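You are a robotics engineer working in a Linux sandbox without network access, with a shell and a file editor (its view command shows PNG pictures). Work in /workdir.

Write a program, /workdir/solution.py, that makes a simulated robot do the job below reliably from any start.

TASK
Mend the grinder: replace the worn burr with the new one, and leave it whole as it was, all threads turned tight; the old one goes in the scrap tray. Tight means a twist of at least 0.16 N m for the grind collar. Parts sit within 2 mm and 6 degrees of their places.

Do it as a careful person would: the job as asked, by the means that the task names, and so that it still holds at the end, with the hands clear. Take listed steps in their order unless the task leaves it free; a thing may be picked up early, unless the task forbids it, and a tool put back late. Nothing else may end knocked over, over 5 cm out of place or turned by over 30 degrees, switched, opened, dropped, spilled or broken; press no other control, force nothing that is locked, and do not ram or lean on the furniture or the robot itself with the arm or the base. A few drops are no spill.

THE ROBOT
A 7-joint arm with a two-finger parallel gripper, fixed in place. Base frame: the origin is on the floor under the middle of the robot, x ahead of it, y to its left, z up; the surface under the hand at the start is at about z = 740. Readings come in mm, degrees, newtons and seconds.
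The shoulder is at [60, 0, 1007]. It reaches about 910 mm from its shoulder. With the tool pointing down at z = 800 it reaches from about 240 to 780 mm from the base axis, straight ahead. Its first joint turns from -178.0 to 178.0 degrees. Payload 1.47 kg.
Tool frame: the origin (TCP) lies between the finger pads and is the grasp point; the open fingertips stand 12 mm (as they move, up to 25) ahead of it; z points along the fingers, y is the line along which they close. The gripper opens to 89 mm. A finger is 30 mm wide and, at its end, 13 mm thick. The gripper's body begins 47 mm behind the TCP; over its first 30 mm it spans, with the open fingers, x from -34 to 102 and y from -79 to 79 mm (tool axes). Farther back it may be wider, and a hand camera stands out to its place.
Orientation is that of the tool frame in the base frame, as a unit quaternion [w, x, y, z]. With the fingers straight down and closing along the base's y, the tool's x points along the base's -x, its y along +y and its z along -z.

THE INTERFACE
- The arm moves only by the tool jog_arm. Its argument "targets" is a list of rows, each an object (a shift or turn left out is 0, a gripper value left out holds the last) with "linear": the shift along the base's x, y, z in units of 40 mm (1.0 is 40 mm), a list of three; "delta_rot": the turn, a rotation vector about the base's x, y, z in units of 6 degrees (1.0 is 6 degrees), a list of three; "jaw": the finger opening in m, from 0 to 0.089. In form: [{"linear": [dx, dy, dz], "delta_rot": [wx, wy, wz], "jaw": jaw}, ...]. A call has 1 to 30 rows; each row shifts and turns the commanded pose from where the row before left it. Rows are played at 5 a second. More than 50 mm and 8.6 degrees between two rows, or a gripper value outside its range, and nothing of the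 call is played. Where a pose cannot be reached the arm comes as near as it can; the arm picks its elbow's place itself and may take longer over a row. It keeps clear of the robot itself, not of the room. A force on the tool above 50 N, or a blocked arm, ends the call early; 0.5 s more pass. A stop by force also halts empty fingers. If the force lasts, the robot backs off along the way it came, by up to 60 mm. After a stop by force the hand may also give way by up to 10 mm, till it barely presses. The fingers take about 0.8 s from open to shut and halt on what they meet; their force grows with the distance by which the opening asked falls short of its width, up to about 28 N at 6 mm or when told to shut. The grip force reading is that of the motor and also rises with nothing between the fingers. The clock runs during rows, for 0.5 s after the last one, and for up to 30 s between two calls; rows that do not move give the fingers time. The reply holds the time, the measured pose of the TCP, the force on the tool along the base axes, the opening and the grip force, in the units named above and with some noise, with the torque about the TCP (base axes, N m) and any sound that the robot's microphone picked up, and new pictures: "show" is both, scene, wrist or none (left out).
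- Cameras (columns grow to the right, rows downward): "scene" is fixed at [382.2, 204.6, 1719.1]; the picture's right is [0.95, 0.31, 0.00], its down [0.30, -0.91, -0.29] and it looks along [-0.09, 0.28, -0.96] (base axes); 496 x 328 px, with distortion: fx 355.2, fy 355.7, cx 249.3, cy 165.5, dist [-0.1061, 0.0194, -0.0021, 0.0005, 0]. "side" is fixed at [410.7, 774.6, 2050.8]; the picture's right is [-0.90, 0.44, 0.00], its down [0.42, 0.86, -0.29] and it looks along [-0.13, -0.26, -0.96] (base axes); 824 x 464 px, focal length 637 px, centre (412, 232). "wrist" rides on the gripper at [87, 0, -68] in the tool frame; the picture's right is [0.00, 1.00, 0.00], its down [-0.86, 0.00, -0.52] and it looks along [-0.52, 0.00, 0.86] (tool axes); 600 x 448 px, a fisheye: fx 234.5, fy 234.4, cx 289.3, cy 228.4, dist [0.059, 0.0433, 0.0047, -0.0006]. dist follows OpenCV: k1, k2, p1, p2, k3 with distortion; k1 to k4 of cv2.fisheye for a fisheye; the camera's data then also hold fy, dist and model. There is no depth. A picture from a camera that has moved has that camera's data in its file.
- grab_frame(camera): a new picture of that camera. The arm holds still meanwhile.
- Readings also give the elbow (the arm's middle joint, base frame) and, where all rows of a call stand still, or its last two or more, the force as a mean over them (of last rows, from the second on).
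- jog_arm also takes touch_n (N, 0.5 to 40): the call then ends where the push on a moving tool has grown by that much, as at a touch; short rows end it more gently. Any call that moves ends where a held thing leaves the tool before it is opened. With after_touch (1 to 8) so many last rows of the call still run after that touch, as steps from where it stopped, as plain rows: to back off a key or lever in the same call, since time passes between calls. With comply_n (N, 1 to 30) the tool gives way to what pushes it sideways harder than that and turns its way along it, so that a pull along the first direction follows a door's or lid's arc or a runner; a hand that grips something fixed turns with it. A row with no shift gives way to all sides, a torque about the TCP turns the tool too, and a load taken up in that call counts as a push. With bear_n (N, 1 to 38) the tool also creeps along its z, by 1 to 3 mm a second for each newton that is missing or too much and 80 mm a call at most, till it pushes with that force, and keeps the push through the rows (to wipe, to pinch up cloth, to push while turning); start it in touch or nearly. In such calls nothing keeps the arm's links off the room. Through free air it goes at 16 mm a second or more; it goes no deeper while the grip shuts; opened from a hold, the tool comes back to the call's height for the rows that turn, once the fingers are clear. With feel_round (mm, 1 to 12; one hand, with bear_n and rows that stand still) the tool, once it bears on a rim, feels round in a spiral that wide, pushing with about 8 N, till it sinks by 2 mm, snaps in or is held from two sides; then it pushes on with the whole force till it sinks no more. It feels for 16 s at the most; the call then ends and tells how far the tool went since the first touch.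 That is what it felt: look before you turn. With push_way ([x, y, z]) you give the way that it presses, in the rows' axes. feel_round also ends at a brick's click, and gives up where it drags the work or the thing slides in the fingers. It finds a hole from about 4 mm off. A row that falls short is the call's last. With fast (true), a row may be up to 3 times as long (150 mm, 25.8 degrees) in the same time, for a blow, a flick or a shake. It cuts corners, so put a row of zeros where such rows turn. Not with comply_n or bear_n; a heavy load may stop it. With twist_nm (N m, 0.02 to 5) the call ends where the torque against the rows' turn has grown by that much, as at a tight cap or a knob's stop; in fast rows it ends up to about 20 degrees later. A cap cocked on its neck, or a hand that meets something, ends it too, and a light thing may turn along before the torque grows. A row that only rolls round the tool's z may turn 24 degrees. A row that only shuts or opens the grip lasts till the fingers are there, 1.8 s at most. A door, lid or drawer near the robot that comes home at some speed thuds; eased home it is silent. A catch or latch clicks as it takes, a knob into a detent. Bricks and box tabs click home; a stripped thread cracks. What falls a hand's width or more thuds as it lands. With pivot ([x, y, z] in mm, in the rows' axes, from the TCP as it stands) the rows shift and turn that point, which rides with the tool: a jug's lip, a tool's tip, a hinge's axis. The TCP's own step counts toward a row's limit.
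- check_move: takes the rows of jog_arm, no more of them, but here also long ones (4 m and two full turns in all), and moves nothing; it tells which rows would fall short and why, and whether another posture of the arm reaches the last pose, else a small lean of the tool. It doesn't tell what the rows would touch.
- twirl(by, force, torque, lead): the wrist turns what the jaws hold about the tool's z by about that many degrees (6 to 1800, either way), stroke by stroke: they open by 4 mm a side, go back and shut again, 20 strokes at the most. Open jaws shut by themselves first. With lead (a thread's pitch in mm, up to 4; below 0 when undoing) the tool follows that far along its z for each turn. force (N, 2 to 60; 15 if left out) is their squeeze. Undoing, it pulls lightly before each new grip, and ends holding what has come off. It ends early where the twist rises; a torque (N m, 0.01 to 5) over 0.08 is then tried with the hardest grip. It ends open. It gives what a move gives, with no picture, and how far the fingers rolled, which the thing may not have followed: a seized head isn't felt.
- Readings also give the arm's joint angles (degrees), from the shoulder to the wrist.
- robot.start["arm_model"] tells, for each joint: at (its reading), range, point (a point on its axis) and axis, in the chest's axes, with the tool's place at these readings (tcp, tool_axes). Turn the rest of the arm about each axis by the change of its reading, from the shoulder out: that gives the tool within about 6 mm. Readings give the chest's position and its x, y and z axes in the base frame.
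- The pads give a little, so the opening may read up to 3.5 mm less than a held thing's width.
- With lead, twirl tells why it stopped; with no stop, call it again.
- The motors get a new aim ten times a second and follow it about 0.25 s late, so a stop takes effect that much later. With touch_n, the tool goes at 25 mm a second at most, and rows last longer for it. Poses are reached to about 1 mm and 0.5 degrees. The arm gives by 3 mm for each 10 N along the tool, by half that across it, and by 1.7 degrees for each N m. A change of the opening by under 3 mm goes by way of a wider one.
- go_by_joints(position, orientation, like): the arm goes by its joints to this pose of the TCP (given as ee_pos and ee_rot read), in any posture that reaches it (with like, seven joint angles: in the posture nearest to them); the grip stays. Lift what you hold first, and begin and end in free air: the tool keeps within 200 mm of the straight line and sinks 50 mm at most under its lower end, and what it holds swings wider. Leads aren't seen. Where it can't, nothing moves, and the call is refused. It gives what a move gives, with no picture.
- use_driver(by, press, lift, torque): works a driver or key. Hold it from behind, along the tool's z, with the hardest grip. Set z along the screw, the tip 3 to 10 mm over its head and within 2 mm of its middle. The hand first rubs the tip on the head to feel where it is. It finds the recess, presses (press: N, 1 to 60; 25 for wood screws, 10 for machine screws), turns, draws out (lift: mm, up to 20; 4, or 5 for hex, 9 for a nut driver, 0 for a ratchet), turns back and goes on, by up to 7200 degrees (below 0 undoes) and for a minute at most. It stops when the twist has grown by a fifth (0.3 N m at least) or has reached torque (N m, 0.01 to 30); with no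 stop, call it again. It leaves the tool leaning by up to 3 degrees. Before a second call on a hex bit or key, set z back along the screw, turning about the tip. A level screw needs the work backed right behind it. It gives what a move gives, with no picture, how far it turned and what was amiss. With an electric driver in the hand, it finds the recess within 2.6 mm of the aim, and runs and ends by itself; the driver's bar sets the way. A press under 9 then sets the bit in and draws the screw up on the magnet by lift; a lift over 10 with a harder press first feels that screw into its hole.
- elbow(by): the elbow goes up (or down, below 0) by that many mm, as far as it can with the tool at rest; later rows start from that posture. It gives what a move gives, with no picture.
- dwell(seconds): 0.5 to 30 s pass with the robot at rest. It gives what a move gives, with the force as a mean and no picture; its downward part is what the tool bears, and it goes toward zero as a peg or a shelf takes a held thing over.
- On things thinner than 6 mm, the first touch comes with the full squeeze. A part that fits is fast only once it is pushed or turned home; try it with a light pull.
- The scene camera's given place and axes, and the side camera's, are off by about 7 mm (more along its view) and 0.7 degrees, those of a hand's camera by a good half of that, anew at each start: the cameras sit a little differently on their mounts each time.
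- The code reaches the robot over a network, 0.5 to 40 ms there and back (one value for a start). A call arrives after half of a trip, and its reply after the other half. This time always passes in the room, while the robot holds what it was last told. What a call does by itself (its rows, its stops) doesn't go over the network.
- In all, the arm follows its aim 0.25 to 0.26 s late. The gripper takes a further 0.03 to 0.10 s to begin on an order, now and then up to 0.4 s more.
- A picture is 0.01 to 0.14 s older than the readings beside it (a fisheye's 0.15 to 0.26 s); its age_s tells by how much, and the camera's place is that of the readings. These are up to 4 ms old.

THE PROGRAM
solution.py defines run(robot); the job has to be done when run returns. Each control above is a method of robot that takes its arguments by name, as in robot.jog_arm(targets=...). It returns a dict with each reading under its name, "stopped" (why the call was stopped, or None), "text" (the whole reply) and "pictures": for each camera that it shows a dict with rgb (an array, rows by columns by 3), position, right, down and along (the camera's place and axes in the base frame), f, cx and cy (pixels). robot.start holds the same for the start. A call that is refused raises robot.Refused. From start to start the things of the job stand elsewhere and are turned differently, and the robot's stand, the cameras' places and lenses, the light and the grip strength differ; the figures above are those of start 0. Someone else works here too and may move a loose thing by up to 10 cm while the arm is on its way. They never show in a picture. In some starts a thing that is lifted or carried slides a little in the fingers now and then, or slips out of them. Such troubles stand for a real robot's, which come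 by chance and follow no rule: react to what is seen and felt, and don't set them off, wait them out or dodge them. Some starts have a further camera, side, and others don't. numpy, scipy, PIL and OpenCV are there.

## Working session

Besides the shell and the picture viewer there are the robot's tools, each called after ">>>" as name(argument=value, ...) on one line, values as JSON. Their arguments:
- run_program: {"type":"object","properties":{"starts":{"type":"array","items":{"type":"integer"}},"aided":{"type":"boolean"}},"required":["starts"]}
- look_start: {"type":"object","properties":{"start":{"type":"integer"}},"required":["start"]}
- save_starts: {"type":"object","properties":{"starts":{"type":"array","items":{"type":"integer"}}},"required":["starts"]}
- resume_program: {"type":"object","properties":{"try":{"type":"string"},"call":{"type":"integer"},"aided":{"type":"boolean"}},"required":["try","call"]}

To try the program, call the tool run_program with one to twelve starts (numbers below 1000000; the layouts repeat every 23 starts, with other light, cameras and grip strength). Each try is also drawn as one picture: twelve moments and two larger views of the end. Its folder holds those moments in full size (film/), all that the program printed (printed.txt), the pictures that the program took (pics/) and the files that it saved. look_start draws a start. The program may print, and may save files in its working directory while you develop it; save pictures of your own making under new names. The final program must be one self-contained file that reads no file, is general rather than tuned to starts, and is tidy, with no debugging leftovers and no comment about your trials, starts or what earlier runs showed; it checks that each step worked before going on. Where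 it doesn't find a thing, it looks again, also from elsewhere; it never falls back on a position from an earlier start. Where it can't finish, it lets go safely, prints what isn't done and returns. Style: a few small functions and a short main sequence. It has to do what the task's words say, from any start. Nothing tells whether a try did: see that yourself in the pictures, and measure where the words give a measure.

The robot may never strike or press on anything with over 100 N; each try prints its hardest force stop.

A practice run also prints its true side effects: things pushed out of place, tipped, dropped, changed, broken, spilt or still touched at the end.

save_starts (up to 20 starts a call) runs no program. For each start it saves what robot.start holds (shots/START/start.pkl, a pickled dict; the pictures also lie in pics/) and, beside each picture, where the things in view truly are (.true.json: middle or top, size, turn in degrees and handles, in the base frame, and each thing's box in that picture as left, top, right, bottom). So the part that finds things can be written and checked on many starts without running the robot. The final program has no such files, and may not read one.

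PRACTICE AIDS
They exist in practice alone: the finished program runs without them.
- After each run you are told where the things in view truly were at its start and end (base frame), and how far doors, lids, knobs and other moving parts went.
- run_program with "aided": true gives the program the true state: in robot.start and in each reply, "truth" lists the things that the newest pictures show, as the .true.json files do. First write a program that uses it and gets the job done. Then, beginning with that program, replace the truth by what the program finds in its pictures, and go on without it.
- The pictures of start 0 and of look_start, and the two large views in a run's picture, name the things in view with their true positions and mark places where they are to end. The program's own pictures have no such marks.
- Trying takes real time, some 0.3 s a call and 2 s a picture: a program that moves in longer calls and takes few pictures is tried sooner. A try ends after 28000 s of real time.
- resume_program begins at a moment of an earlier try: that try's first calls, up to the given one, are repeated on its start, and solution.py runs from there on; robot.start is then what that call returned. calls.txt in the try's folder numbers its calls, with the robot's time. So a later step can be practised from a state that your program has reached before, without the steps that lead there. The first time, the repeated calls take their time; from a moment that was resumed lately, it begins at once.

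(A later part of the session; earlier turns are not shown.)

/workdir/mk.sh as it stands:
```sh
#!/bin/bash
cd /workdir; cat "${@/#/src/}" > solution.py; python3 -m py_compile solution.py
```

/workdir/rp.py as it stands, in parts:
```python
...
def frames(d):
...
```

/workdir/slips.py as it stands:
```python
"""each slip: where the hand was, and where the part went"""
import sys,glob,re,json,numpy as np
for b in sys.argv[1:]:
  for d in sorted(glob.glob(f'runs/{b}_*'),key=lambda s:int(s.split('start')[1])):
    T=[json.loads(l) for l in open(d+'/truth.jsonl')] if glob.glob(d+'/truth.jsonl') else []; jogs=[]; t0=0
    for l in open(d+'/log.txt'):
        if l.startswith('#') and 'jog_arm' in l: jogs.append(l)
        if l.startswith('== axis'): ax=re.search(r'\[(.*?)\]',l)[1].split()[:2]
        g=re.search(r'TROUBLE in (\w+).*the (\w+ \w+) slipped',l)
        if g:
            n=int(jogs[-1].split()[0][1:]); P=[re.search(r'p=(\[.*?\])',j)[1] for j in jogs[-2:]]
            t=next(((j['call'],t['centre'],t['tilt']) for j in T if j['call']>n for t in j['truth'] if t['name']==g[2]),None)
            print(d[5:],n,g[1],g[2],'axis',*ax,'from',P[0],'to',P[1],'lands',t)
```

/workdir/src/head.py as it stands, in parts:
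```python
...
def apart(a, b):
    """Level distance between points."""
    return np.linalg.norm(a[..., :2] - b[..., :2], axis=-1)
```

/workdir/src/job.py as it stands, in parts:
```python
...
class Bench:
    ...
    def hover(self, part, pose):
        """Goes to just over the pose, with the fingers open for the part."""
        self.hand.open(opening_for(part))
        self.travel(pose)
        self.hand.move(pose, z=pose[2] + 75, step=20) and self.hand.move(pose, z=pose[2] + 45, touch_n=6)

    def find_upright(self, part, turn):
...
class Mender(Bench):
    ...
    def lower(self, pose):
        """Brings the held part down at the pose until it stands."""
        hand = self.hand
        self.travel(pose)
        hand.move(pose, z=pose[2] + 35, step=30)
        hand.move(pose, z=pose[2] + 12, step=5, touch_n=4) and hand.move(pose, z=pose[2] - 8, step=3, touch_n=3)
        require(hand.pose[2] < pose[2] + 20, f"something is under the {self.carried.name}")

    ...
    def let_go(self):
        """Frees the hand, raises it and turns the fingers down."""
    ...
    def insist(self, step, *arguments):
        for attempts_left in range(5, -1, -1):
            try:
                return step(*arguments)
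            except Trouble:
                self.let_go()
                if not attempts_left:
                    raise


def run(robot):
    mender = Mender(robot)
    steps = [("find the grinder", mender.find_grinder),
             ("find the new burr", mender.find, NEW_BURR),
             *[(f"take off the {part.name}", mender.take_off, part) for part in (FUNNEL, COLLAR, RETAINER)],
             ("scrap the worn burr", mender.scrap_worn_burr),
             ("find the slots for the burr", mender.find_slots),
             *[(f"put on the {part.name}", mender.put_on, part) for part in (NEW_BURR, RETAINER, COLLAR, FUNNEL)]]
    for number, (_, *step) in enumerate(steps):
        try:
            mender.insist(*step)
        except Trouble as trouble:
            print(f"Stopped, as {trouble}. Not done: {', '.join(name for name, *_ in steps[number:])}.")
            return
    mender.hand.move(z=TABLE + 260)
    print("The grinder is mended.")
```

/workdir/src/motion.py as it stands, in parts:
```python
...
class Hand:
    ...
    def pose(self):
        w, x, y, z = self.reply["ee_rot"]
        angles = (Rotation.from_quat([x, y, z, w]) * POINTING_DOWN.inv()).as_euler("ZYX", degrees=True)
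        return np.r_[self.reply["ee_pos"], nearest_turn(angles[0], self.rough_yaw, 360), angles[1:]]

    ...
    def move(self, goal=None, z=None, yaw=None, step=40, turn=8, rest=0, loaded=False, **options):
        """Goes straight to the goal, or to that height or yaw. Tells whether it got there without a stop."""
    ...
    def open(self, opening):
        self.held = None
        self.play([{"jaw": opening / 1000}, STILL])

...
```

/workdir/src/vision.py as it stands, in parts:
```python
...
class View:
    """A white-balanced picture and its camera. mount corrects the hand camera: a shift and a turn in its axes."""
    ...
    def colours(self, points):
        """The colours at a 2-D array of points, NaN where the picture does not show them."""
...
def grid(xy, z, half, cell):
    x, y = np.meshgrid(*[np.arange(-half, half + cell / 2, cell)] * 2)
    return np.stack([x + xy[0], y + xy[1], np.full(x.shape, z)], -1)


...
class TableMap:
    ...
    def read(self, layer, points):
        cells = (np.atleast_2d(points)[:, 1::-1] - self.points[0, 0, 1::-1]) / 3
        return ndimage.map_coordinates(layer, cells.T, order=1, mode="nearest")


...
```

```bash
cd /workdir; awk '/^#/{c=substr($1,2)+0} c>=495 && c<=512 || c>=606' runs/026_start36/log.txt | grep -v check_move | cut -c1-220
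```

```text
#495 jog_arm n=2  t=532.4 p=[-33.7, 647.4, 772.1] a=[-137.1, 8.3, -0.1] j7=72.6 F=[-0.05, 0.12, -0.26] T=[0.0, 0.02, 0.03] w=67.9 
#496 jog_arm n=6  t=534.3 p=[-32.1, 646.8, 776.7] a=[-137.1, -25.2, -0.1] j7=52.8 F=[-0.2, -0.1, 0.5] T=[-0.01, 0.03, 0.03] w=67.9 
#497 jog_arm n=3 {'touch_n': 4} t=535.5 p=[-31.3, 647.2, 768.1] a=[-137.0, -25.0, -0.0] j7=52.5 F=[-0.4, 0.3, -0.2] T=[-0.01, -0.02, 0.0] w=67.9 
#498 jog_arm n=3  t=537.3 p=[-31.4, 647.3, 768.5] a=[-137.0, -25.0, -0.0] j7=52.5 F=[-0.07, -0.13, 0.28] T=[0.03, -0.05, 0.0] w=57.8 
#499 jog_arm n=4  t=538.7 p=[-31.7, 646.9, 795.3] a=[-136.9, -25.1, -0.1] j7=53.1 F=[1.1, 0.1, -1.6] T=[-0.02, 0.0, 0.01] w=57.8 
#500 jog_arm n=15  t=542.2 p=[-37.3, 641.6, 793.4] a=[-136.4, 65.1, 0.3] j7=137.8 F=[-0.3, 0.4, -0.9] T=[0.01, 0.0, -0.03] w=57.8 
#501 jog_arm n=12 {'touch_n': 3} t=545.1 p=[-36.5, 641.2, 767.8] a=[-136.5, 65.0, 0.2] j7=140.1 F=[-0.2, 0.4, 0.6] T=[0.03, -0.04, -0.04] w=57.8 stopped in row 12: the force on the tool changed by as much 
>> tip_over grind collar 
#502 jog_arm n=2  t=546.3 p=[-36.5, 641.2, 767.8] a=[-136.4, 64.9, 0.3] j7=140.1 F=[-0.01, 0.13, 0.0] T=[0.01, 0.0, 0.0] w=67.4 
#503 jog_arm n=16  t=550.8 p=[-27.5, 650.2, 777.1] a=[-136.4, -24.9, -0.3] j7=53.8 F=[-0.2, 0.0, 0.4] T=[0.01, 0.03, -0.03] w=67.4 
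#504 jog_arm n=3 {'touch_n': 4} t=551.5 p=[-28.4, 650.0, 777.4] a=[-136.5, -24.9, -0.1] j7=54.2 F=[-0.2, 0.8, 0.0] T=[0.02, 0.0, 0.01] w=67.4 
      | out of reach, approached as far as the arm can: row 1 (row 1: the arm is stretched; short by 4.0 mm and 0.0 degrees)
#505 jog_arm n=3  t=552.9 p=[-28.3, 650.0, 777.6] a=[-136.5, -24.9, -0.1] j7=54.2 F=[0.45, -0.24, 0.14] T=[0.0, -0.04, 0.0] w=57.6 
#506 jog_arm n=3  t=554.2 p=[-27.4, 649.3, 794.7] a=[-136.5, -24.8, -0.1] j7=54.6 F=[-0.1, 0.3, -1.2] T=[-0.02, -0.01, -0.05] w=57.6 
#507 jog_arm n=15  t=557.8 p=[-37.4, 640.4, 789.8] a=[-136.7, 65.1, -0.1] j7=139.2 F=[0.3, -0.3, -0.6] T=[-0.01, -0.01, 0.0] w=57.6 
#508 jog_arm n=12 {'touch_n': 3} t=560.7 p=[-39.1, 641.1, 762.7] a=[-136.5, 64.9, -0.0] j7=141.1 F=[0.6, 0.0, 0.5] T=[-0.02, -0.03, 0.01] w=57.6 stopped in row 12: the force on the tool changed by as much 
>> let_go  
#509 jog_arm n=2  t=561.8 p=[-39.1, 641.1, 762.7] a=[-136.5, 64.9, -0.0] j7=141.1 F=[-0.14, 0.27, 0.17] T=[-0.02, -0.03, 0.03] w=69.7 
#510 jog_arm n=14 {'touch_n': 15} t=567.7 p=[-39.3, 640.2, 895.1] a=[-136.5, 64.9, -0.0] j7=128.4 F=[-0.2, -0.5, 0.3] T=[-0.02, -0.01, 0.0] w=69.7 
#511 jog_arm n=9  t=570.2 p=[-39.6, 641.1, 896.5] a=[-136.1, 0.1, -0.1] j7=64.2 F=[-0.6, -0.3, -0.4] T=[0.01, -0.03, -0.02] w=69.7 
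#606 jog_arm n=1  t=724.5 p=[95.0, 648.8, 782.0] a=[-29.1, -0.1, -0.2] j7=-49.3 F=[-0.7, 1.1, -0.5] T=[0.0, -0.03, 0.03] w=75.3 
#607 jog_arm n=3  t=726.0 p=[94.9, 648.9, 782.6] a=[-29.0, -0.1, 0.3] j7=-49.0 F=[-0.03, -0.17, 0.28] T=[0.01, 0.03, 0.02] w=56.0 
#608 jog_arm n=6 {'touch_n': 15} t=727.8 p=[94.5, 648.4, 807.7] a=[-29.0, -0.1, 0.3] j7=-49.5 F=[0.1, -0.3, -0.7] T=[0.02, -0.01, 0.02] w=56.0 
>> insert  bean funnel
#609 jog_arm n=4  t=729.1 p=[94.5, 647.8, 919.3] a=[-29.0, -0.1, 0.1] j7=-52.1 F=[0.2, -0.6, -0.6] T=[-0.02, 0.0, -0.02] w=56.0 
#610 jog_arm n=10  t=731.8 p=[221.1, 629.6, 920.0] a=[-104.0, 0.3, 0.2] j7=6.6 F=[0.2, -1.1, 0.6] T=[0.04, 0.04, 0.0] w=56.0 
#611 jog_arm n=4 {'touch_n': 4} t=733.1 p=[221.3, 629.6, 903.7] a=[-104.1, 0.1, 0.4] j7=7.0 F=[-0.1, 0.2, -0.7] T=[0.03, 0.03, -0.02] w=56.0 
#612 jog_arm n=1  t=733.9 p=[221.1, 629.7, 903.9] a=[-104.0, 0.1, 0.4] j7=7.0 F=[-0.3, -0.5, 0.4] T=[-0.01, -0.03, 0.0] w=56.0 
#613 jog_arm n=1  t=734.6 p=[221.1, 629.7, 903.8] a=[-104.0, 0.1, 0.4] j7=7.0 F=[0.4, 0.2, 0.0] T=[0.04, -0.01, -0.02] w=56.0 
#614 jog_arm n=1  t=735.4 p=[220.7, 629.5, 903.7] a=[-104.5, -0.1, -0.2] j7=7.1 F=[0.1, 0.7, -0.5] T=[0.01, 0.01, -0.01] w=56.0 
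#615 jog_arm n=1  t=736.1 p=[220.8, 629.6, 904.1] a=[-104.5, -0.1, -0.2] j7=7.1 F=[1.0, -0.2, -0.4] T=[0.02, 0.0, 0.0] w=56.0 
#616 jog_arm n=1  t=736.9 p=[219.6, 630.1, 903.8] a=[-104.5, -0.1, -0.2] j7=7.2 F=[0.0, -1.0, 0.6] T=[0.0, 0.01, -0.01] w=56.0 
#617 jog_arm n=1  t=737.6 p=[219.9, 629.8, 903.4] a=[-104.1, 0.4, -0.1] j7=6.8 F=[0.7, 0.3, 0.2] T=[-0.01, -0.02, -0.03] w=56.0 
#618 jog_arm n=8 {'touch_n': 4} t=739.3 p=[220.1, 629.9, 895.9] a=[-104.0, 0.3, -0.0] j7=6.9 F=[1.1, -0.6, -0.1] T=[-0.05, 0.01, 0.02] w=56.0 stopped in row 6: the force on the tool changed by as much a
== blocked funnel 6.3
#619 jog_arm n=2  t=740.3 p=[220.3, 630.2, 904.1] a=[-104.0, 0.4, -0.1] j7=6.8 F=[0.3, -0.8, 0.3] T=[-0.02, -0.01, -0.01] w=56.0 
#620 jog_arm n=1 {'touch_n': 4} t=741.0 p=[219.9, 629.7, 903.7] a=[-104.5, -0.2, 0.3] j7=7.4 F=[0.3, 0.0, -0.2] T=[-0.01, -0.02, 0.0] w=56.0 
#621 jog_arm n=1  t=741.8 p=[220.3, 630.6, 903.6] a=[-104.5, -0.1, 0.2] j7=7.4 F=[0.4, -1.0, -0.9] T=[-0.02, 0.0, 0.01] w=56.0 
#622 jog_arm n=1  t=742.7 p=[220.5, 629.4, 903.5] a=[-104.0, -0.1, -0.2] j7=6.6 F=[0.3, 0.4, -1.1] T=[0.01, 0.01, -0.01] w=56.0 
#623 jog_arm n=1  t=743.5 p=[220.7, 630.2, 903.2] a=[-104.0, -0.1, -0.2] j7=6.6 F=[0.8, -1.2, -0.3] T=[0.02, -0.02, -0.02] w=56.0 
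#624 jog_arm n=8 {'touch_n': 4} t=745.1 p=[220.6, 630.1, 896.6] a=[-104.5, -0.2, -0.1] j7=7.2 F=[0.6, -0.4, 0.2] T=[-0.05, -0.01, -0.02] w=56.0 stopped in row 6: the force on the tool changed by as much a
== blocked funnel 7.0
#625 jog_arm n=2  t=746.1 p=[220.2, 629.5, 904.3] a=[-104.5, -0.1, -0.2] j7=7.1 F=[0.0, 0.4, -0.5] T=[-0.02, 0.04, -0.02] w=56.0 
#626 jog_arm n=1 {'touch_n': 4} t=746.9 p=[220.9, 630.3, 903.6] a=[-104.0, 0.2, 0.5] j7=7.0 F=[0.3, -0.2, 0.0] T=[-0.03, -0.02, -0.03] w=56.0 
#627 jog_arm n=1  t=747.6 p=[220.8, 630.3, 903.4] a=[-104.5, -0.1, -0.2] j7=7.1 F=[-0.1, -0.4, -0.7] T=[0.01, 0.02, 0.01] w=56.0 
#628 jog_arm n=1  t=748.4 p=[220.5, 630.3, 903.6] a=[-104.5, -0.1, -0.2] j7=7.1 F=[0.5, 0.8, 0.2] T=[0.0, 0.04, 0.04] w=56.0 
#629 jog_arm n=8 {'touch_n': 4} t=750.7 p=[220.3, 629.9, 889.8] a=[-104.0, -0.2, 0.3] j7=7.1 F=[-0.6, -0.2, 0.3] T=[0.0, 0.01, -0.02] w=56.0 stopped in row 8: the force on the tool changed by as much a
>> release  bean funnel
#630 jog_arm n=2  t=752.0 p=[220.3, 629.9, 889.7] a=[-104.0, -0.2, 0.3] j7=7.1 F=[0.11, -0.11, 0.22] T=[-0.01, -0.01, -0.02] w=74.9 
#631 jog_arm n=4  t=753.4 p=[220.4, 629.4, 919.9] a=[-104.0, -0.2, 0.3] j7=6.6 F=[-0.2, -0.3, 0.3] T=[0.01, 0.0, -0.01] w=74.9 
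>> find bean funnel 
#633 jog_arm n=2  t=754.4 p=[220.4, 629.7, 951.2] a=[-104.0, -0.1, 0.3] j7=6.2 F=[0.6, -0.6, -0.1] T=[0.06, -0.01, 0.01] w=74.9 
#634 jog_arm n=3  t=755.6 p=[199.7, 545.0, 950.4] a=[-104.5, 0.2, -0.1] j7=5.4 F=[0.6, 0.8, 0.0] T=[0.02, 0.02, 0.0] w=74.9 
#635 jog_arm n=2  t=756.6 p=[199.6, 545.4, 950.4] a=[-104.5, 0.2, -0.1] j7=5.5 F=[-0.05, 0.11, 0.02] T=[0.05, 0.04, 0.01] w=74.9 
#636 grab_frame n=0 {'camera': 'wrist'}
   .. find_face bean funnel [220.4 630.1 899. ] 26 -> [220.7 630.6 899.5]
#637 jog_arm n=2  t=757.6 p=[199.6, 545.4, 950.4] a=[-104.5, 0.2, -0.1] j7=5.5 F=[0.31, 0.27, -0.22] T=[-0.02, 0.0, 0.0] w=74.9 
#638 jog_arm n=3  t=759.5 p=[222.0, 631.4, 950.2] a=[-104.5, 0.2, -0.1] j7=6.6 F=[-1.1, -0.5, 0.4] T=[-0.03, 0.02, 0.0] w=74.9 
#639 jog_arm n=1  t=760.3 p=[221.0, 631.1, 962.8] a=[-104.5, 0.1, -0.1] j7=6.5 F=[0.0, -1.3, 0.2] T=[-0.01, 0.0, 0.0] w=74.9 
#640 jog_arm n=1 {'touch_n': 6} t=762.2 p=[220.9, 630.6, 933.8] a=[-104.5, 0.1, -0.1] j7=6.9 F=[-0.1, 0.3, -0.4] T=[0.0, 0.01, -0.01] w=74.9 
#641 jog_arm n=2  t=763.9 p=[220.8, 630.8, 933.3] a=[-104.5, 0.2, -0.1] j7=6.9 F=[0.07, 0.04, 0.13] T=[0.03, 0.01, 0.0] w=74.9 
#642 grab_frame n=0 {'camera': 'wrist'}
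   .. cross_sight bean funnel [220.7 630.6 899. ] -> [220.7 630.6 899. ]
== found bean funnel [220.7 630.6 899. ] err (array([-0.3, -0.4,  0. ]), 'yaw', 1.0, 'tilt', 0, 'call', 642) facing 0.3 pose [-104.3    0. ]
#643 jog_arm n=2  t=764.9 p=[221.9, 630.0, 999.0] a=[-104.5, 0.1, -0.1] j7=5.9 F=[0.2, -0.3, 0.1] T=[0.01, 0.01, -0.02] w=74.9 
cpu 36.1
```

```bash
cd /workdir; python3 slips.py 018 019 020 021 025 026 2>/dev/null; ls runs | cut -c1-3 | uniq -c | tr '\n' ' '; python3 -m pyflakes --version 2>&1 | head -1
```

```text
018_start1 264 insert new burr axis 120.1 479.9 from [303.6, 313.4, 804.0] to [303.3, 314.1, 882.2] lands (271, [245.0, 352.0, 752.0], 180)
018_start12 143 park grind collar axis 170.2 480. from [170.7, 480.0, 894.7] to [108.9, 440.7, 893.9] lands (150, [22.0, 322.0, 19.0], 180)
021_start12 242 look_at_tray worn burr axis 170.1 480. from [170.5, 480.0, 880.9] to [325.7, 456.5, 879.3] lands (249, [269.0, 530.0, 759.0], 90)
021_start29 71 put_down bean funnel axis 270.1 479.9 from [431.3, 426.5, 913.4] to [434.1, 425.3, 818.3] lands (79, [462.0, 475.0, 767.0], 63)
021_start37 508 insert bean funnel axis 120.2 529.8 from [-42.1, 618.9, 914.1] to [85.2, 552.4, 913.9] lands (515, [-12.0, 602.0, 766.0], 0)
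021_start42 144 lift grind collar axis 220. 480. from [220.5, 480.2, 860.2] to [219.5, 479.9, 885.9] lands (152, [220.0, 480.0, 842.0], 0)
025_start29 368 insert grind collar axis 270.1 479.8 from [127.6, 513.9, 895.6] to [260.5, 499.4, 925.4] lands (377, [-32.0, 462.0, 769.0], 90)
025_start36 132 put_down grind collar axis 220.3 630. from [220.3, 629.9, 892.7] to [152.6, 644.7, 893.9] lands (141, [37.0, 821.0, 759.0], 0)
025_start54 261 put_down worn burr axis 220.2 429.9 from [384.3, 428.1, 886.9] to [423.9, 479.6, 887.5] lands (269, [402.0, 539.0, 766.0], 122)
026_start36 177 put_down burr retainer axis 220.4 630.1 from [220.5, 629.6, 883.5] to [94.8, 541.5, 886.0] lands (186, [122.0, 568.0, 745.0], 0)
026_start36 351 insert grind collar axis 220.4 630.1 from [5.0, 684.2, 795.4] to [5.5, 682.9, 885.7] lands (359, [92.0, 735.0, 759.0], 180)
026_start54 200 put_down burr retainer axis 220.2 430. from [94.3, 358.3, 800.9] to [93.6, 358.7, 789.9] lands (209, [98.0, 349.0, 745.0], 0)
      1 003       1 004       1 005       1 006       1 007       1 008       1 009       1 010       1 011       1 012       1 013       1 014      12 015      12 016       1 017       6 018       1 019       1 020      12 021       1 022       1 023       1 024      12 025       6 026 
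python3.13: No module named pyflakes
```

```bash
cd /workdir; cp src/job.py src/job2.py; python3 - <<'EOF'
import re
p='src/job.py'; s=open(p).read()
def rep(a,b):
    global s
    assert s.count(a)==1,(a,s.count(a)); s=s.replace(a,b)
rep("""        self.hand.move(pose, z=pose[2] + 75, step=20) and self.hand.move(pose, z=pose[2] + 45, touch_n=6)
""","""        if self.hand.move(pose, z=pose[2] + 75, step=20):
            self.hand.move(pose, z=pose[2] + 45, touch_n=6)
""")
rep("""        hand.move(pose, z=pose[2] + 12, step=5, touch_n=4) and hand.move(pose, z=pose[2] - 8, step=3, touch_n=3)
""","""        if hand.move(pose, z=pose[2] + 12, step=5, touch_n=4):
            hand.move(pose, z=pose[2] - 8, step=3, touch_n=3)
""")
rep("""            except Trouble:
                self.let_go()""","""            except (Trouble, self.robot.Refused):
                self.let_go()""")
rep("""        except Trouble as trouble:
            print(f"Stopped, as {trouble}. Not""","""        except (Trouble, robot.Refused) as trouble:
            print(f"Stopped: {trouble}. Not""")
open(p,'w').write(s)
EOF
./mk.sh head.py vision.py motion.py job.py; python3 - <<'EOF'
import ast,collections,re
s=open('/workdir/solution.py').read(); t=ast.parse(s)
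words=collections.Counter(re.findall(r'[A-Za-z_]\w*',s))
for n in ast.walk(t):
    if isinstance(n,(ast.FunctionDef,ast.ClassDef)) and words[n.name]<2: print('unused def',n.name)
    if isinstance(n,ast.Name) and isinstance(n.ctx,ast.Store) and words[n.id]<2: print('unused name',n.id,n.lineno)
    if isinstance(n,ast.FunctionDef):
        used={m.id for m in ast.walk(n) if isinstance(m,ast.Name) and isinstance(m.ctx,ast.Load)}
        for a in n.args.args:
            if a.arg not in used and a.arg!='self': print('unused arg',n.name,a.arg)
        for m in ast.walk(n):
            if isinstance(m,ast.Name) and isinstance(m.ctx,ast.Store) and m.id not in used and m.id!='_': print('unused local',n.name,m.id)
        if n.end_lineno-n.lineno>20: print('long',n.name,n.end_lineno-n.lineno)
print(len(s.split('\n')), max(map(len,s.split('\n'))))
for i,l in enumerate(s.split('\n')):
    if len(l)>130: print(i+1,len(l))
EOF
./mk.sh head.py vision.py motion.py job.py ins.py dbg.py
```

```text
long calibrate 21
unused def run
unused local tighten half_stroke
unused local tighten nudge
unused name half_stroke 839
unused name nudge 844
924 143
578 132
759 143
798 133
```

>>> run_program(starts=[72,73,74,75,76,77,78,79,80,81,83,84], aided=true)

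```text
start 72: the program ran to its end; ended at 543 s after 473 calls; force stops 0; side effects: none; picture: runs/027_start72/film.png
truly, at the start (base frame, mm): new burr middle [263.0, 431.0, 752.0], turned -94.0 degrees; bean funnel middle [120.0, 480.0, 873.0], turned 0.0 degrees; grind collar middle [120.0, 480.0, 837.0], turned 0.0 degrees; worn burr middle [120.0, 480.0, 828.0], turned 0.0 degrees; scrap tray top [286.0, 533.0, 744.0], turned 9.0 degrees
truly, at the end (base frame, mm): new burr middle [121.0, 480.0, 828.0], turned 0.0 degrees; burr retainer middle [121.0, 481.0, 838.0], turned 0.0 degrees; bean funnel middle [120.0, 481.0, 873.0], turned 0.0 degrees; grind collar middle [120.0, 480.0, 838.0], turned 3.0 degrees; worn burr middle [286.0, 534.0, 756.0], turned -16.0 degrees; scrap tray top [286.0, 533.0, 744.0], turned 9.0 degrees; scrap tray middle [286.0, 533.0, 754.0], turned 9.0 degrees; grinder leaflet middle [57.0, 780.0, 873.0], turned -13.0 degrees
The grinder is mended.

start 73: the program ran to its end; ended at 526 s after 439 calls; force stops 0; side effects: none; picture: runs/027_start73/film.png
truly, at the start (base frame, mm): new burr middle [79.0, 500.0, 752.0], turned 54.0 degrees; bean funnel middle [170.0, 530.0, 873.0], turned 0.0 degrees; grind collar middle [170.0, 530.0, 837.0], turned 0.0 degrees; worn burr middle [170.0, 530.0, 828.0], turned 0.0 degrees; scrap tray top [438.0, 511.0, 744.0], turned -142.0 degrees
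truly, at the end (base frame, mm): new burr middle [170.0, 530.0, 828.0], turned 0.0 degrees; burr retainer middle [170.0, 531.0, 838.0], turned 0.0 degrees; bean funnel middle [169.0, 530.0, 873.0], turned 7.0 degrees; grind collar middle [170.0, 530.0, 838.0], turned 1.0 degrees; worn burr middle [438.0, 510.0, 756.0], turned 20.0 degrees; scrap tray top [438.0, 511.0, 744.0], turned -142.0 degrees; scrap tray middle [438.0, 511.0, 754.0], turned -142.0 degrees; grinder leaflet middle [105.0, 857.0, 873.0], turned -9.0 degrees
The grinder is mended.

start 74: the program ran to its end; ended at 551 s after 511 calls; force stops 0; side effects: none; picture: runs/027_start74/film.png
truly, at the start (base frame, mm): new burr middle [383.0, 282.0, 752.0], turned -105.0 degrees; bean funnel middle [220.0, 430.0, 873.0], turned 0.0 degrees; grind collar middle [220.0, 430.0, 837.0], turned 0.0 degrees; worn burr middle [220.0, 430.0, 828.0], turned 0.0 degrees; scrap tray top [446.0, 475.0, 744.0], turned -29.0 degrees
truly, at the end (base frame, mm): new burr middle [220.0, 430.0, 828.0], turned 0.0 degrees; burr retainer middle [220.0, 430.0, 838.0], turned 0.0 degrees; bean funnel middle [221.0, 430.0, 873.0], turned 2.0 degrees; grind collar middle [220.0, 430.0, 838.0], turned -2.0 degrees; worn burr middle [447.0, 475.0, 756.0], turned -18.0 degrees; scrap tray top [446.0, 475.0, 744.0], turned -29.0 degrees; scrap tray middle [446.0, 475.0, 754.0], turned -29.0 degrees; grinder leaflet middle [276.0, 730.0, 873.0], turned 2.0 degrees
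The grinder is mended.

start 75: the program ran to its end; ended at 527 s after 461 calls; force stops 0; side effects: none; picture: runs/027_start75/film.png
truly, at the start (base frame, mm): new burr middle [329.0, 382.0, 752.0], turned -171.0 degrees; bean funnel middle [270.0, 480.0, 873.0], turned 0.0 degrees; grind collar middle [270.0, 480.0, 837.0], turned 0.0 degrees; worn burr middle [270.0, 480.0, 828.0], turned 0.0 degrees; scrap tray top [488.0, 579.0, 744.0], turned 17.0 degrees
truly, at the end (base frame, mm): new burr middle [269.0, 481.0, 828.0], turned 0.0 degrees; bean funnel middle [270.0, 481.0, 873.0], turned 0.0 degrees; grind collar middle [270.0, 480.0, 838.0], turned 3.0 degrees; worn burr middle [489.0, 581.0, 756.0], turned 1.0 degrees; scrap tray top [488.0, 579.0, 744.0], turned 17.0 degrees; grinder leaflet middle [146.0, 724.0, 873.0], turned 6.0 degrees; scrap tray middle [488.0, 579.0, 754.0], turned 17.0 degrees
The grinder is mended.

start 76: the program ran to its end; ended at 551 s after 465 calls; force stops 0; side effects: none; picture: runs/027_start76/film.png
truly, at the start (base frame, mm): new burr middle [553.0, 450.0, 752.0], turned 13.0 degrees; bean funnel middle [270.0, 430.0, 873.0], turned 0.0 degrees; grind collar middle [270.0, 430.0, 837.0], turned 0.0 degrees; worn burr middle [270.0, 430.0, 828.0], turned 0.0 degrees; scrap tray top [446.0, 313.0, 744.0], turned -65.0 degrees; scrap tray middle [446.0, 313.0, 754.0], turned -65.0 degrees
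truly, at the end (base frame, mm): new burr middle [271.0, 431.0, 828.0], turned 0.0 degrees; burr retainer middle [271.0, 431.0, 838.0], turned 0.0 degrees; bean funnel middle [270.0, 430.0, 873.0], turned -2.0 degrees; grind collar middle [270.0, 430.0, 838.0], turned 2.0 degrees; worn burr middle [446.0, 312.0, 756.0], turned -26.0 degrees; scrap tray top [446.0, 313.0, 744.0], turned -65.0 degrees; scrap tray middle [446.0, 313.0, 754.0], turned -65.0 degrees; grinder leaflet middle [183.0, 745.0, 873.0], turned -11.0 degrees
The grinder is mended.

start 77: the program ran to its end; ended at 562 s after 479 calls; force stops 0; side effects: none; picture: runs/027_start77/film.png
truly, at the start (base frame, mm): new burr middle [371.0, 290.0, 752.0], turned 36.0 degrees; bean funnel middle [220.0, 430.0, 873.0], turned 0.0 degrees; grind collar middle [220.0, 430.0, 837.0], turned 0.0 degrees; worn burr middle [220.0, 430.0, 828.0], turned 0.0 degrees; scrap tray top [436.0, 497.0, 744.0], turned 7.0 degrees
truly, at the end (base frame, mm): new burr middle [221.0, 431.0, 828.0], turned 1.0 degrees; burr retainer middle [220.0, 431.0, 838.0], turned 1.0 degrees; bean funnel middle [221.0, 430.0, 873.0], turned 1.0 degrees; grind collar middle [220.0, 430.0, 838.0], turned -10.0 degrees; worn burr middle [437.0, 498.0, 756.0], turned 44.0 degrees; scrap tray top [436.0, 497.0, 744.0], turned 7.0 degrees; grinder leaflet middle [259.0, 699.0, 873.0], turned -7.0 degrees; scrap tray middle [436.0, 497.0, 754.0], turned 7.0 degrees
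The grinder is mended.

start 78: the program ran to its end; ended at 519 s after 464 calls; force stops 0; side effects: none; picture: runs/027_start78/film.png
truly, at the start (base frame, mm): new burr middle [401.0, 510.0, 752.0], turned -11.0 degrees; bean funnel middle [170.0, 530.0, 873.0], turned 0.0 degrees; grind collar middle [170.0, 530.0, 837.0], turned 0.0 degrees; worn burr middle [170.0, 530.0, 828.0], turned 0.0 degrees; scrap tray top [295.0, 689.0, 744.0], turned 18.0 degrees
truly, at the end (base frame, mm): new burr middle [170.0, 530.0, 828.0], turned 0.0 degrees; burr retainer middle [170.0, 530.0, 838.0], turned 8.0 degrees; bean funnel middle [171.0, 530.0, 873.0], turned 1.0 degrees; grind collar middle [170.0, 530.0, 838.0], turned 1.0 degrees; worn burr middle [296.0, 690.0, 756.0], turned -7.0 degrees; scrap tray top [295.0, 689.0, 744.0], turned 18.0 degrees; scrap tray middle [295.0, 689.0, 754.0], turned 18.0 degrees; grinder leaflet middle [211.0, 900.0, 873.0], turned 3.0 degrees
The grinder is mended.

start 79: the program ran to its end; ended at 521 s after 444 calls; force stops 0; side effects: none; picture: runs/027_start79/film.png
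truly, at the start (base frame, mm): new burr middle [74.0, 591.0, 752.0], turned 105.0 degrees; bean funnel middle [170.0, 530.0, 873.0], turned 0.0 degrees; grind collar middle [170.0, 530.0, 837.0], turned 0.0 degrees; worn burr middle [170.0, 530.0, 828.0], turned 0.0 degrees; scrap tray top [324.0, 593.0, 744.0], turned -109.0 degrees
truly, at the end (base frame, mm): new burr middle [171.0, 530.0, 828.0], turned 0.0 degrees; bean funnel middle [171.0, 530.0, 873.0], turned 0.0 degrees; grind collar middle [170.0, 530.0, 838.0], turned 3.0 degrees; worn burr middle [325.0, 593.0, 756.0], turned -72.0 degrees; scrap tray top [324.0, 593.0, 744.0], turned -109.0 degrees; scrap tray middle [324.0, 593.0, 754.0], turned -109.0 degrees; grinder leaflet middle [102.0, 803.0, 873.0], turned 5.0 degrees
The grinder is mended.

start 80: the program ran to its end; ended at 1019 s after 1104 calls; force stops 0; side effects: none; picture: runs/027_start80/film.png
truly, at the start (base frame, mm): new burr middle [225.0, 383.0, 752.0], turned 51.0 degrees; bean funnel middle [120.0, 480.0, 873.0], turned 0.0 degrees; grind collar middle [120.0, 480.0, 837.0], turned 0.0 degrees; worn burr middle [120.0, 480.0, 828.0], turned 0.0 degrees; scrap tray top [295.0, 570.0, 744.0], turned 156.0 degrees; scrap tray middle [295.0, 570.0, 754.0], turned 156.0 degrees
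truly, at the end (base frame, mm): new burr middle [251.0, 332.0, 759.0], turned -6.0 degrees; burr retainer middle [319.0, 408.0, 745.0], turned -21.0 degrees; bean funnel middle [-7.0, 498.0, 766.0], turned 60.0 degrees; grind collar middle [-23.0, 606.0, 759.0], turned 41.0 degrees; worn burr middle [296.0, 570.0, 756.0], turned -17.0 degrees; scrap tray top [295.0, 570.0, 744.0], turned 156.0 degrees; valve coil middle [-472.0, 368.0, 758.0], turned 20.0 degrees; spout stand middle [-550.0, 569.0, 753.0], turned 0.0 degrees; valve coil middle [-542.0, 369.0, 758.0], turned -14.0 degrees
Stopped: the place for the new burr is out of reach. Not done: put on the new burr, put on the burr retainer, put on the grind collar, put on the bean funnel.

start 81: the program ran to its end; ended at 565 s after 516 calls; force stops 0; side effects: none; picture: runs/027_start81/film.png
truly, at the start (base frame, mm): new burr middle [303.0, 376.0, 752.0], turned 118.0 degrees; bean funnel middle [170.0, 480.0, 873.0], turned 0.0 degrees; grind collar middle [170.0, 480.0, 837.0], turned 0.0 degrees; worn burr middle [170.0, 480.0, 828.0], turned 0.0 degrees; scrap tray top [368.0, 534.0, 744.0], turned -5.0 degrees
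truly, at the end (base frame, mm): new burr middle [170.0, 481.0, 828.0], turned -180.0 degrees; burr retainer middle [170.0, 480.0, 838.0], turned 6.0 degrees; bean funnel middle [170.0, 480.0, 873.0], turned 0.0 degrees; grind collar middle [170.0, 480.0, 838.0], turned -1.0 degrees; worn burr middle [367.0, 534.0, 756.0], turned -17.0 degrees; scrap tray top [368.0, 534.0, 744.0], turned -5.0 degrees; scrap tray middle [368.0, 534.0, 754.0], turned -5.0 degrees; grinder leaflet middle [164.0, 805.0, 873.0], turned -1.0 degrees
The grinder is mended.

start 83: the program ran to its end; ended at 529 s after 451 calls; force stops 0; side effects: none; picture: runs/027_start83/film.png
truly, at the start (base frame, mm): new burr middle [3.0, 528.0, 752.0], turned -110.0 degrees; bean funnel middle [120.0, 530.0, 873.0], turned 0.0 degrees; grind collar middle [120.0, 530.0, 837.0], turned 0.0 degrees; worn burr middle [120.0, 530.0, 828.0], turned 0.0 degrees; scrap tray top [359.0, 568.0, 744.0], turned 15.0 degrees
truly, at the end (base frame, mm): new burr middle [120.0, 530.0, 828.0], turned 180.0 degrees; burr retainer middle [120.0, 530.0, 838.0], turned 0.0 degrees; bean funnel middle [120.0, 531.0, 873.0], turned 0.0 degrees; grind collar middle [120.0, 530.0, 838.0], turned 0.0 degrees; worn burr middle [358.0, 567.0, 756.0], turned -7.0 degrees; scrap tray top [359.0, 568.0, 744.0], turned 15.0 degrees; scrap tray middle [359.0, 568.0, 754.0], turned 15.0 degrees; grinder leaflet middle [106.0, 868.0, 873.0], turned -3.0 degrees
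The grinder is mended.

start 84: the program ran to its end; ended at 546 s after 461 calls; force stops 0; side effects: none; picture: runs/027_start84/film.png
truly, at the start (base frame, mm): new burr middle [401.0, 575.0, 752.0], turned -135.0 degrees; bean funnel middle [70.0, 530.0, 873.0], turned 0.0 degrees; grind collar middle [70.0, 530.0, 837.0], turned 0.0 degrees; worn burr middle [70.0, 530.0, 828.0], turned 0.0 degrees; scrap tray top [249.0, 558.0, 744.0], turned 28.0 degrees
truly, at the end (base frame, mm): new burr middle [70.0, 531.0, 828.0], turned 180.0 degrees; burr retainer middle [70.0, 530.0, 838.0], turned 0.0 degrees; bean funnel middle [70.0, 530.0, 873.0], turned -1.0 degrees; grind collar middle [70.0, 530.0, 838.0], turned 1.0 degrees; worn burr middle [249.0, 557.0, 756.0], turned -3.0 degrees; scrap tray top [249.0, 558.0, 744.0], turned 28.0 degrees; scrap tray middle [249.0, 558.0, 754.0], turned 28.0 degrees; grinder leaflet middle [111.0, 899.0, 873.0], turned 2.0 degrees
The grinder is mended.
```

```bash
cd /workdir; python3 rep.py 027; grep -h -E "leant on|hardest press" runs/027_*/log.txt | sort | uniq -c | head; python3 slips.py 027
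```

```text
027_start72 calls 473 ax[0.2 0.2 0. ] twist 0.31 | OK
027_start73 calls 439 ax[-0.1  0.   0. ] twist 0.32 | OK
027_start74 calls 511 ax[ 0.2 -0.2  0. ] twist 0.29 | OK
027_start75 calls 461 ax[0.1 0.  0. ] twist 0.28 | OK
027_start76 calls 465 ax[ 0.2 -0.1  0. ] twist 0.27 | OK
027_start77 calls 479 ax[ 0.1 -0.1  0. ] twist 0.29 | OK
027_start78 calls 464 ax[ 0.2 -0.1  0. ] twist 0.27 | OK
027_start79 calls 444 ax[ 0.3 -0.1  0. ] twist 0.27 | OK
027_start80 calls 1104 ax[ 0.3 -0.1  0. ] 
     !!226 look_at_tray  : worn burr slipped out of fingers sv238 
     !!355 insert  : new burr slipped out of fingers sv363 sv443 
     !!485 find_tumbled new burr : new burr is not to be found sv492 sv572 tumbled new burr 0.77 [336.3 762.2 758.5] 90 170 true [251.0, 332.0, 759.0] 90@612 
     !!664 set_upright new burr : place for new burr is out of reach sv671 sv735 tumbled new burr 0.60 [334.5 729.1 758.5] 90 80 true [251.0, 332.0, 759.0] 90@777 
     !!803 set_upright new burr : place for new burr is out of reach sv810 sv874 tumbled new burr 0.60 [333.6 730.  758.5] 90 80 true [251.0, 332.0, 759.0] 90@917 
     !!941 set_upright new burr : place for new burr is out of reach sv948 sv1016 tumbled new burr 0.60 [333.5 729.7 758.5] 90 80 true [251.0, 332.0, 759.0] 90@1059 
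     !!1101 set_upright new burr : place for new burr is out of reach | Stopped: the place for the new burr is out of reach. Not don
027_start81 calls 516 ax[ 0.1 -0.   0. ] twist 0.28 | OK
027_start83 calls 451 ax[ 0.2 -0.   0. ] twist 0.28 | OK
027_start84 calls 461 ax[0.2 0.1 0. ] blocked burr 8.4@279 twist 0.29 | OK
027_start80 226 look_at_tray worn burr axis 120.3 479.9 from [120.9, 480.9, 888.2] to [179.6, 484.8, 887.8] lands (234, [121.0, 479.0, 828.0], 0)
027_start80 355 insert new burr axis 120.3 479.9 from [225.5, 382.4, 804.6] to [224.0, 381.3, 886.2] lands (363, [251.0, 332.0, 759.0], 90)
```

View /workdir/runs/027_start80/film.png

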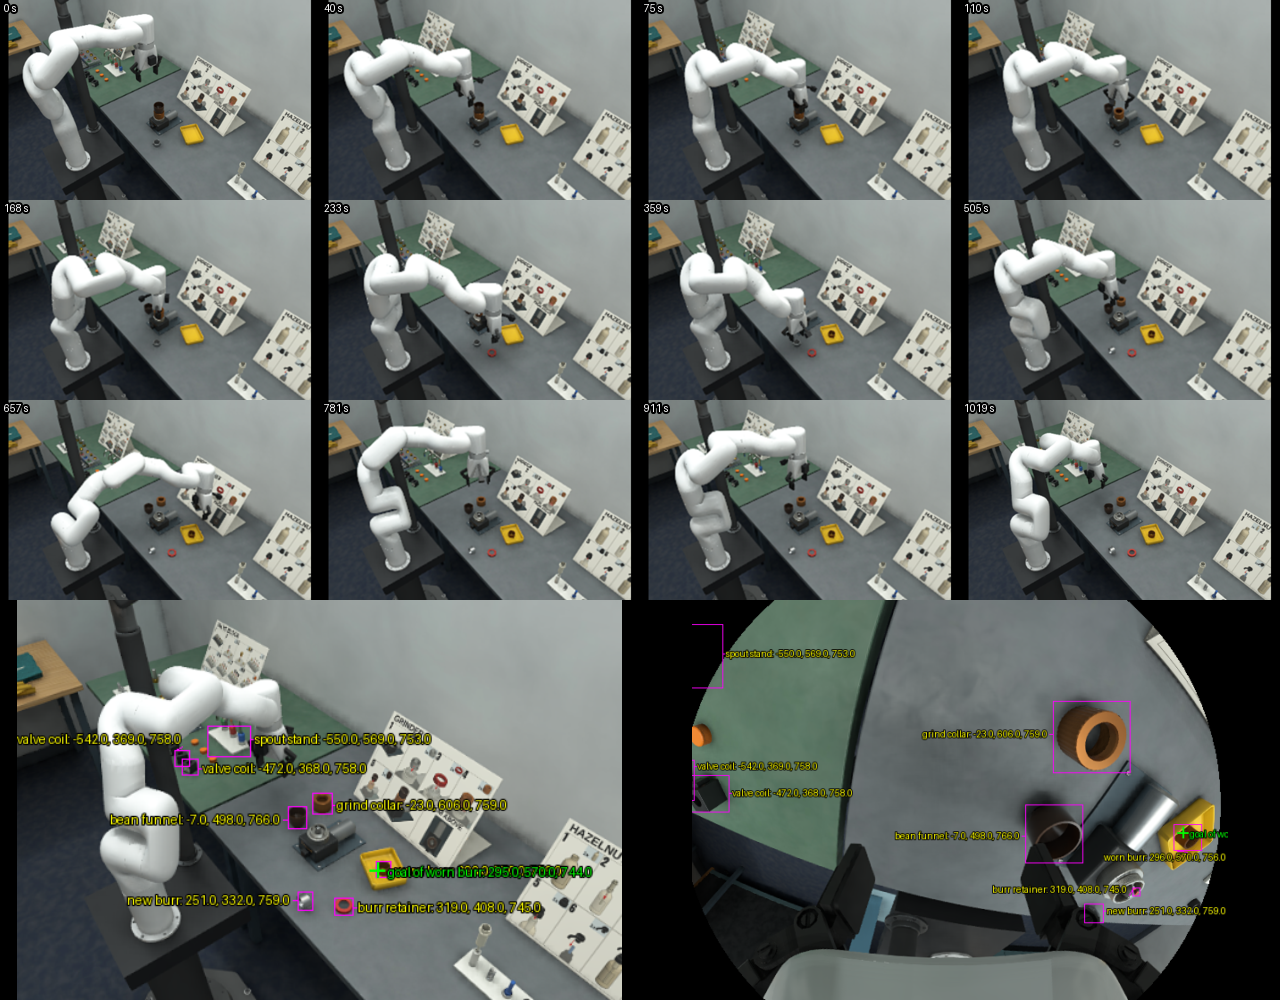

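```bash
cd /workdir; awk '/^#/{c=substr($1,2)+0} c>=355 && c<=486' runs/027_start80/log.txt | grep -E "^(>>|==|   \.\.|!!)|grab" | cut -c1-170 | grep -v grab_frame; cat rp.py; ls runs/027_start80/pics | head -5; ls runs/027_start80/pics | wc -l
```

```text
!! TROUBLE in insert  : the new burr slipped out of the fingers
>> let_go  new burr
>> release  new burr
>> put_on new burr 
>> find new burr 
   .. find_face new burr [223.5 381.3 764. ] 130 -> None
>> survey  
   .. find_face new burr [252.3 332.9 764. ] 130 -> None
   .. find_face new burr [213.3 269.9 764. ] 130 -> None
   .. find_face new burr [321.3 530.9 764. ] 130 -> None
   .. find_face new burr [ 93.3 506.9 764. ] 130 -> None
   .. find_face new burr [249.3 563.9 764. ] 130 -> None
   .. find_face new burr [120.3 581.9 764. ] 130 -> None
   .. find_face new burr [348.3 581.9 764. ] 130 -> None
   .. find_face new burr [270.3 614.9 764. ] 130 -> None
   .. find_face new burr [531.3 269.9 764. ] 130 -> None
   .. find_face new burr [171.3 725.9 764. ] 130 -> None
   .. find_face new burr [195.3 479.9 764. ] 130 -> None
   .. find_face new burr [157.8 544.9 764. ] 130 -> None
   .. find_face new burr [ 82.8 544.9 764. ] 130 -> None
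   .. find_face new burr [ 45.3 479.9 764. ] 130 -> None
   .. find_face new burr [ 82.8 415.  764. ] 130 -> None
   .. find_face new burr [157.8 415.  764. ] 130 -> None
   .. find_face new burr [120.3 479.9 840. ] 26 -> None
   .. find_face new burr [120.3 479.9 852. ] 26 -> None
   .. find_face new burr [120.3 479.9 764. ] 130 -> None
>> survey  
>> find_tumbled new burr 
   .. match_outline new burr [225.  381.4 989.6] 70 -> 0.57 [257.2 333.1 758.5] 90 170
   .. match_outline new burr [254.3 332.6 990.5] 70 -> 0.60 [251.3 331.6 758.5] 90 80
   .. match_outline new burr [215.6 270.9 989.4] 70 -> 0.45 [247.7 331.9 752. ] 180 0
   .. match_outline new burr [323.8 531.6 991.3] 70 -> 0.28 [299.7 495.4 758.5] 90 70
   .. match_outline new burr [ 95.2 508.3 989.2] 70 -> 0.59 [123.4 543.5 758.5] 90 0
   .. match_outline new burr [249.8 565.  989. ] 70 -> 0.31 [206.6 572.1 758.5] 90 0
   .. match_outline new burr [120.8 582.5 991.5] 70 -> 0.61 [121.8 531.1 758.5] 90 0
   .. match_outline new burr [348.5 583.  991.4] 70 -> 0.30 [373.7 557.8 758.5] 90 160
   .. match_outline new burr [271.8 615.5 991.1] 70 -> 0.29 [238.6 622.6 758.5] 90 160
   .. match_outline new burr [532.2 271.3 990.3] 70 -> 0.41 [578.5 266.3 758.5] 90 90
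   .. match_outline new burr [174.  725.2 988.3] 70 -> 0.57 [165.9 758.5 758.5] 90 90
   .. match_outline new burr [196.3 479.5 990.5] 70 -> 0.42 [143.  517.7 758.5] 90 50
   .. match_outline new burr [159.3 545.6 988.3] 70 -> 0.59 [118.  537.6 758.5] 90 0
   .. match_outline new burr [ 84.1 546.3 990.5] 70 -> 0.60 [125.3 537.2 758.5] 90 0
   .. match_outline new burr [ 45.9 481.5 990.1] 70 -> 0.43 [ 73.1 540.9 758.5] 90 0
   .. match_outline new burr [ 84.5 415.3 990.1] 70 -> 0.39 [ 98.6 444.5 758.5] 90 70
   .. match_outline new burr [159.7 415.5 989.1] 70 -> 0.39 [143.5 445.7 758.5] 90 110
   .. match_outline new burr [121.1 480.4 990.5] 70 -> 0.69 [120.1 547.8 758.5] 90 0
   .. match_outline new burr [120.1 547.8 758.5] 15 -> 0.59 [121.1 536.7 758.5] 90 0
   .. match_outline new burr [121.1 536.7 758.5] 4 -> 0.32 [121.1 533.1 758.5] 90 0
   .. match_outline new burr [251.3 331.6 758.5] 15 -> 0.66 [251.3 332.6 758.5] 90 80
   .. match_outline new burr [251.3 332.6 758.5] 4 -> 0.46 [247.7 332.7 758.5] 90 80
   .. match_outline new burr [165.9 758.5 758.5] 15 -> 0.39 [153.9 760.5 758.5] 90 0
   .. match_outline new burr [153.9 760.5 758.5] 4 -> 0.37 [154.8 760.5 758.5] 90 0
   .. match_outline new burr [ 73.1 540.9 758.5] 15 -> 0.54 [ 75.1 545.9 758.5] 90 0
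   .. match_outline new burr [ 75.1 545.9 758.5] 4 -> 0.34 [ 74. 546. 752.] 180 0
!! TROUBLE in find_tumbled new burr : the new burr is not to be found
>> let_go  
"""replay helpers: frames(d) -> {call: picture}, with truth and the mount"""
import json, glob, re, ast, numpy as np
from camlib import load
def frames(d):
    out={}; calls=[]; last=None; mount=np.zeros(6); axis=None
    for l in open(d+'/log.txt'):
        if l.startswith('#') and 'jog_arm' in l: last=l
        if l.startswith('#') and 'grab_frame' in l and 'wrist' in l:
            calls.append((int(l.split()[0][1:]),np.r_[ast.literal_eval(re.search(r'p=(\[.*?\])',last)[1]),ast.literal_eval(re.search(r'a=(\[.*?\])',last)[1])]))
        if l.startswith('== mount'): v=np.array(ast.literal_eval(l[9:])); mount,axis=v[:6],v[6:]
    fs=sorted(glob.glob(d+'/pics/*_wrist.png'),key=lambda f:int(f.split('/')[-1].split('_')[0])); fs=fs[len(fs)-len(calls):]
    tr={}
    try:
        for l in open(d+'/truth.jsonl'):
            j=json.loads(l); tr[j['call']]={t['name']:t for t in j['truth'] if 'centre' in t}
    except FileNotFoundError: pass
    class Lazy(dict):
        def __getitem__(s,n):
            f,p=dict.__getitem__(s,n); c=load(f); c['file']=f; c['tcp']=p[:3]; c['pose']=p; c['truth']=tr.get(n,{}); return c
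    return Lazy({n:(f,p) for (n,p),f in zip(calls,fs)}),mount,axis
def top(t): return np.array([*t['centre'][:2],t['foot_top_z'][1]],float)
000_scene.json
000_scene.png
000_side.json
000_side.png
000_wrist.json
424
```

```bash
cd /workdir; ./mk.sh head.py vision.py motion.py job.py; cp solution.py lib.py; awk '/^#/{c=substr($1,2)+0} c>=455 && c<=475' runs/027_start80/log.txt | grep -E "match_outline|grab" | cut -c1-120; cat > t27.py <<'EOF'
from rp import *
import lib as S, cv2, sys
F,mount,axis=frames('runs/027_start80')
calls=[n for n in F if 355<n<486]
tiles=[]
for n in calls:
    c=F[n]; v=S.View(c,mount)
    p=np.array([251,332,759.])
    if S.apart(v.origin,p)<110 and v.origin[2]<1050:
        im=np.nan_to_num(v.colours(S.grid(p,759,50,0.25)))[::-1].clip(0,255).astype(np.uint8).copy()
        cv2.putText(im,f'{n} {v.origin.round()}',(5,20),0,0.5,(255,255,0)); tiles.append(im)
cv2.imwrite('v/a.png',np.hstack(tiles)[...,::-1])
EOF
python3 t27.py
```

```text
#455 grab_frame n=0 {'camera': 'wrist'}
   .. match_outline new burr [225.  381.4 989.6] 70 -> 0.57 [257.2 333.1 758.5] 90 170
   .. match_outline new burr [254.3 332.6 990.5] 70 -> 0.60 [251.3 331.6 758.5] 90 80
   .. match_outline new burr [215.6 270.9 989.4] 70 -> 0.45 [247.7 331.9 752. ] 180 0
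   .. match_outline new burr [323.8 531.6 991.3] 70 -> 0.28 [299.7 495.4 758.5] 90 70
   .. match_outline new burr [ 95.2 508.3 989.2] 70 -> 0.59 [123.4 543.5 758.5] 90 0
   .. match_outline new burr [249.8 565.  989. ] 70 -> 0.31 [206.6 572.1 758.5] 90 0
   .. match_outline new burr [120.8 582.5 991.5] 70 -> 0.61 [121.8 531.1 758.5] 90 0
   .. match_outline new burr [348.5 583.  991.4] 70 -> 0.30 [373.7 557.8 758.5] 90 160
   .. match_outline new burr [271.8 615.5 991.1] 70 -> 0.29 [238.6 622.6 758.5] 90 160
   .. match_outline new burr [532.2 271.3 990.3] 70 -> 0.41 [578.5 266.3 758.5] 90 90
   .. match_outline new burr [174.  725.2 988.3] 70 -> 0.57 [165.9 758.5 758.5] 90 90
   .. match_outline new burr [196.3 479.5 990.5] 70 -> 0.42 [143.  517.7 758.5] 90 50
   .. match_outline new burr [159.3 545.6 988.3] 70 -> 0.59 [118.  537.6 758.5] 90 0
   .. match_outline new burr [ 84.1 546.3 990.5] 70 -> 0.60 [125.3 537.2 758.5] 90 0
   .. match_outline new burr [ 45.9 481.5 990.1] 70 -> 0.43 [ 73.1 540.9 758.5] 90 0
   .. match_outline new burr [ 84.5 415.3 990.1] 70 -> 0.39 [ 98.6 444.5 758.5] 90 70
   .. match_outline new burr [159.7 415.5 989.1] 70 -> 0.39 [143.5 445.7 758.5] 90 110
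   .. match_outline new burr [121.1 480.4 990.5] 70 -> 0.69 [120.1 547.8 758.5] 90 0
#459 grab_frame n=0 {'camera': 'wrist'}
   .. match_outline new burr [120.1 547.8 758.5] 15 -> 0.59 [121.1 536.7 758.5] 90 0
#463 grab_frame n=0 {'camera': 'wrist'}
   .. match_outline new burr [121.1 536.7 758.5] 4 -> 0.32 [121.1 533.1 758.5] 90 0
#467 grab_frame n=0 {'camera': 'wrist'}
   .. match_outline new burr [251.3 331.6 758.5] 15 -> 0.66 [251.3 332.6 758.5] 90 80
#471 grab_frame n=0 {'camera': 'wrist'}
   .. match_outline new burr [251.3 332.6 758.5] 4 -> 0.46 [247.7 332.7 758.5] 90 80
#475 grab_frame n=0 {'camera': 'wrist'}
   .. match_outline new burr [165.9 758.5 758.5] 15 -> 0.39 [153.9 760.5 758.5] 90 0
```

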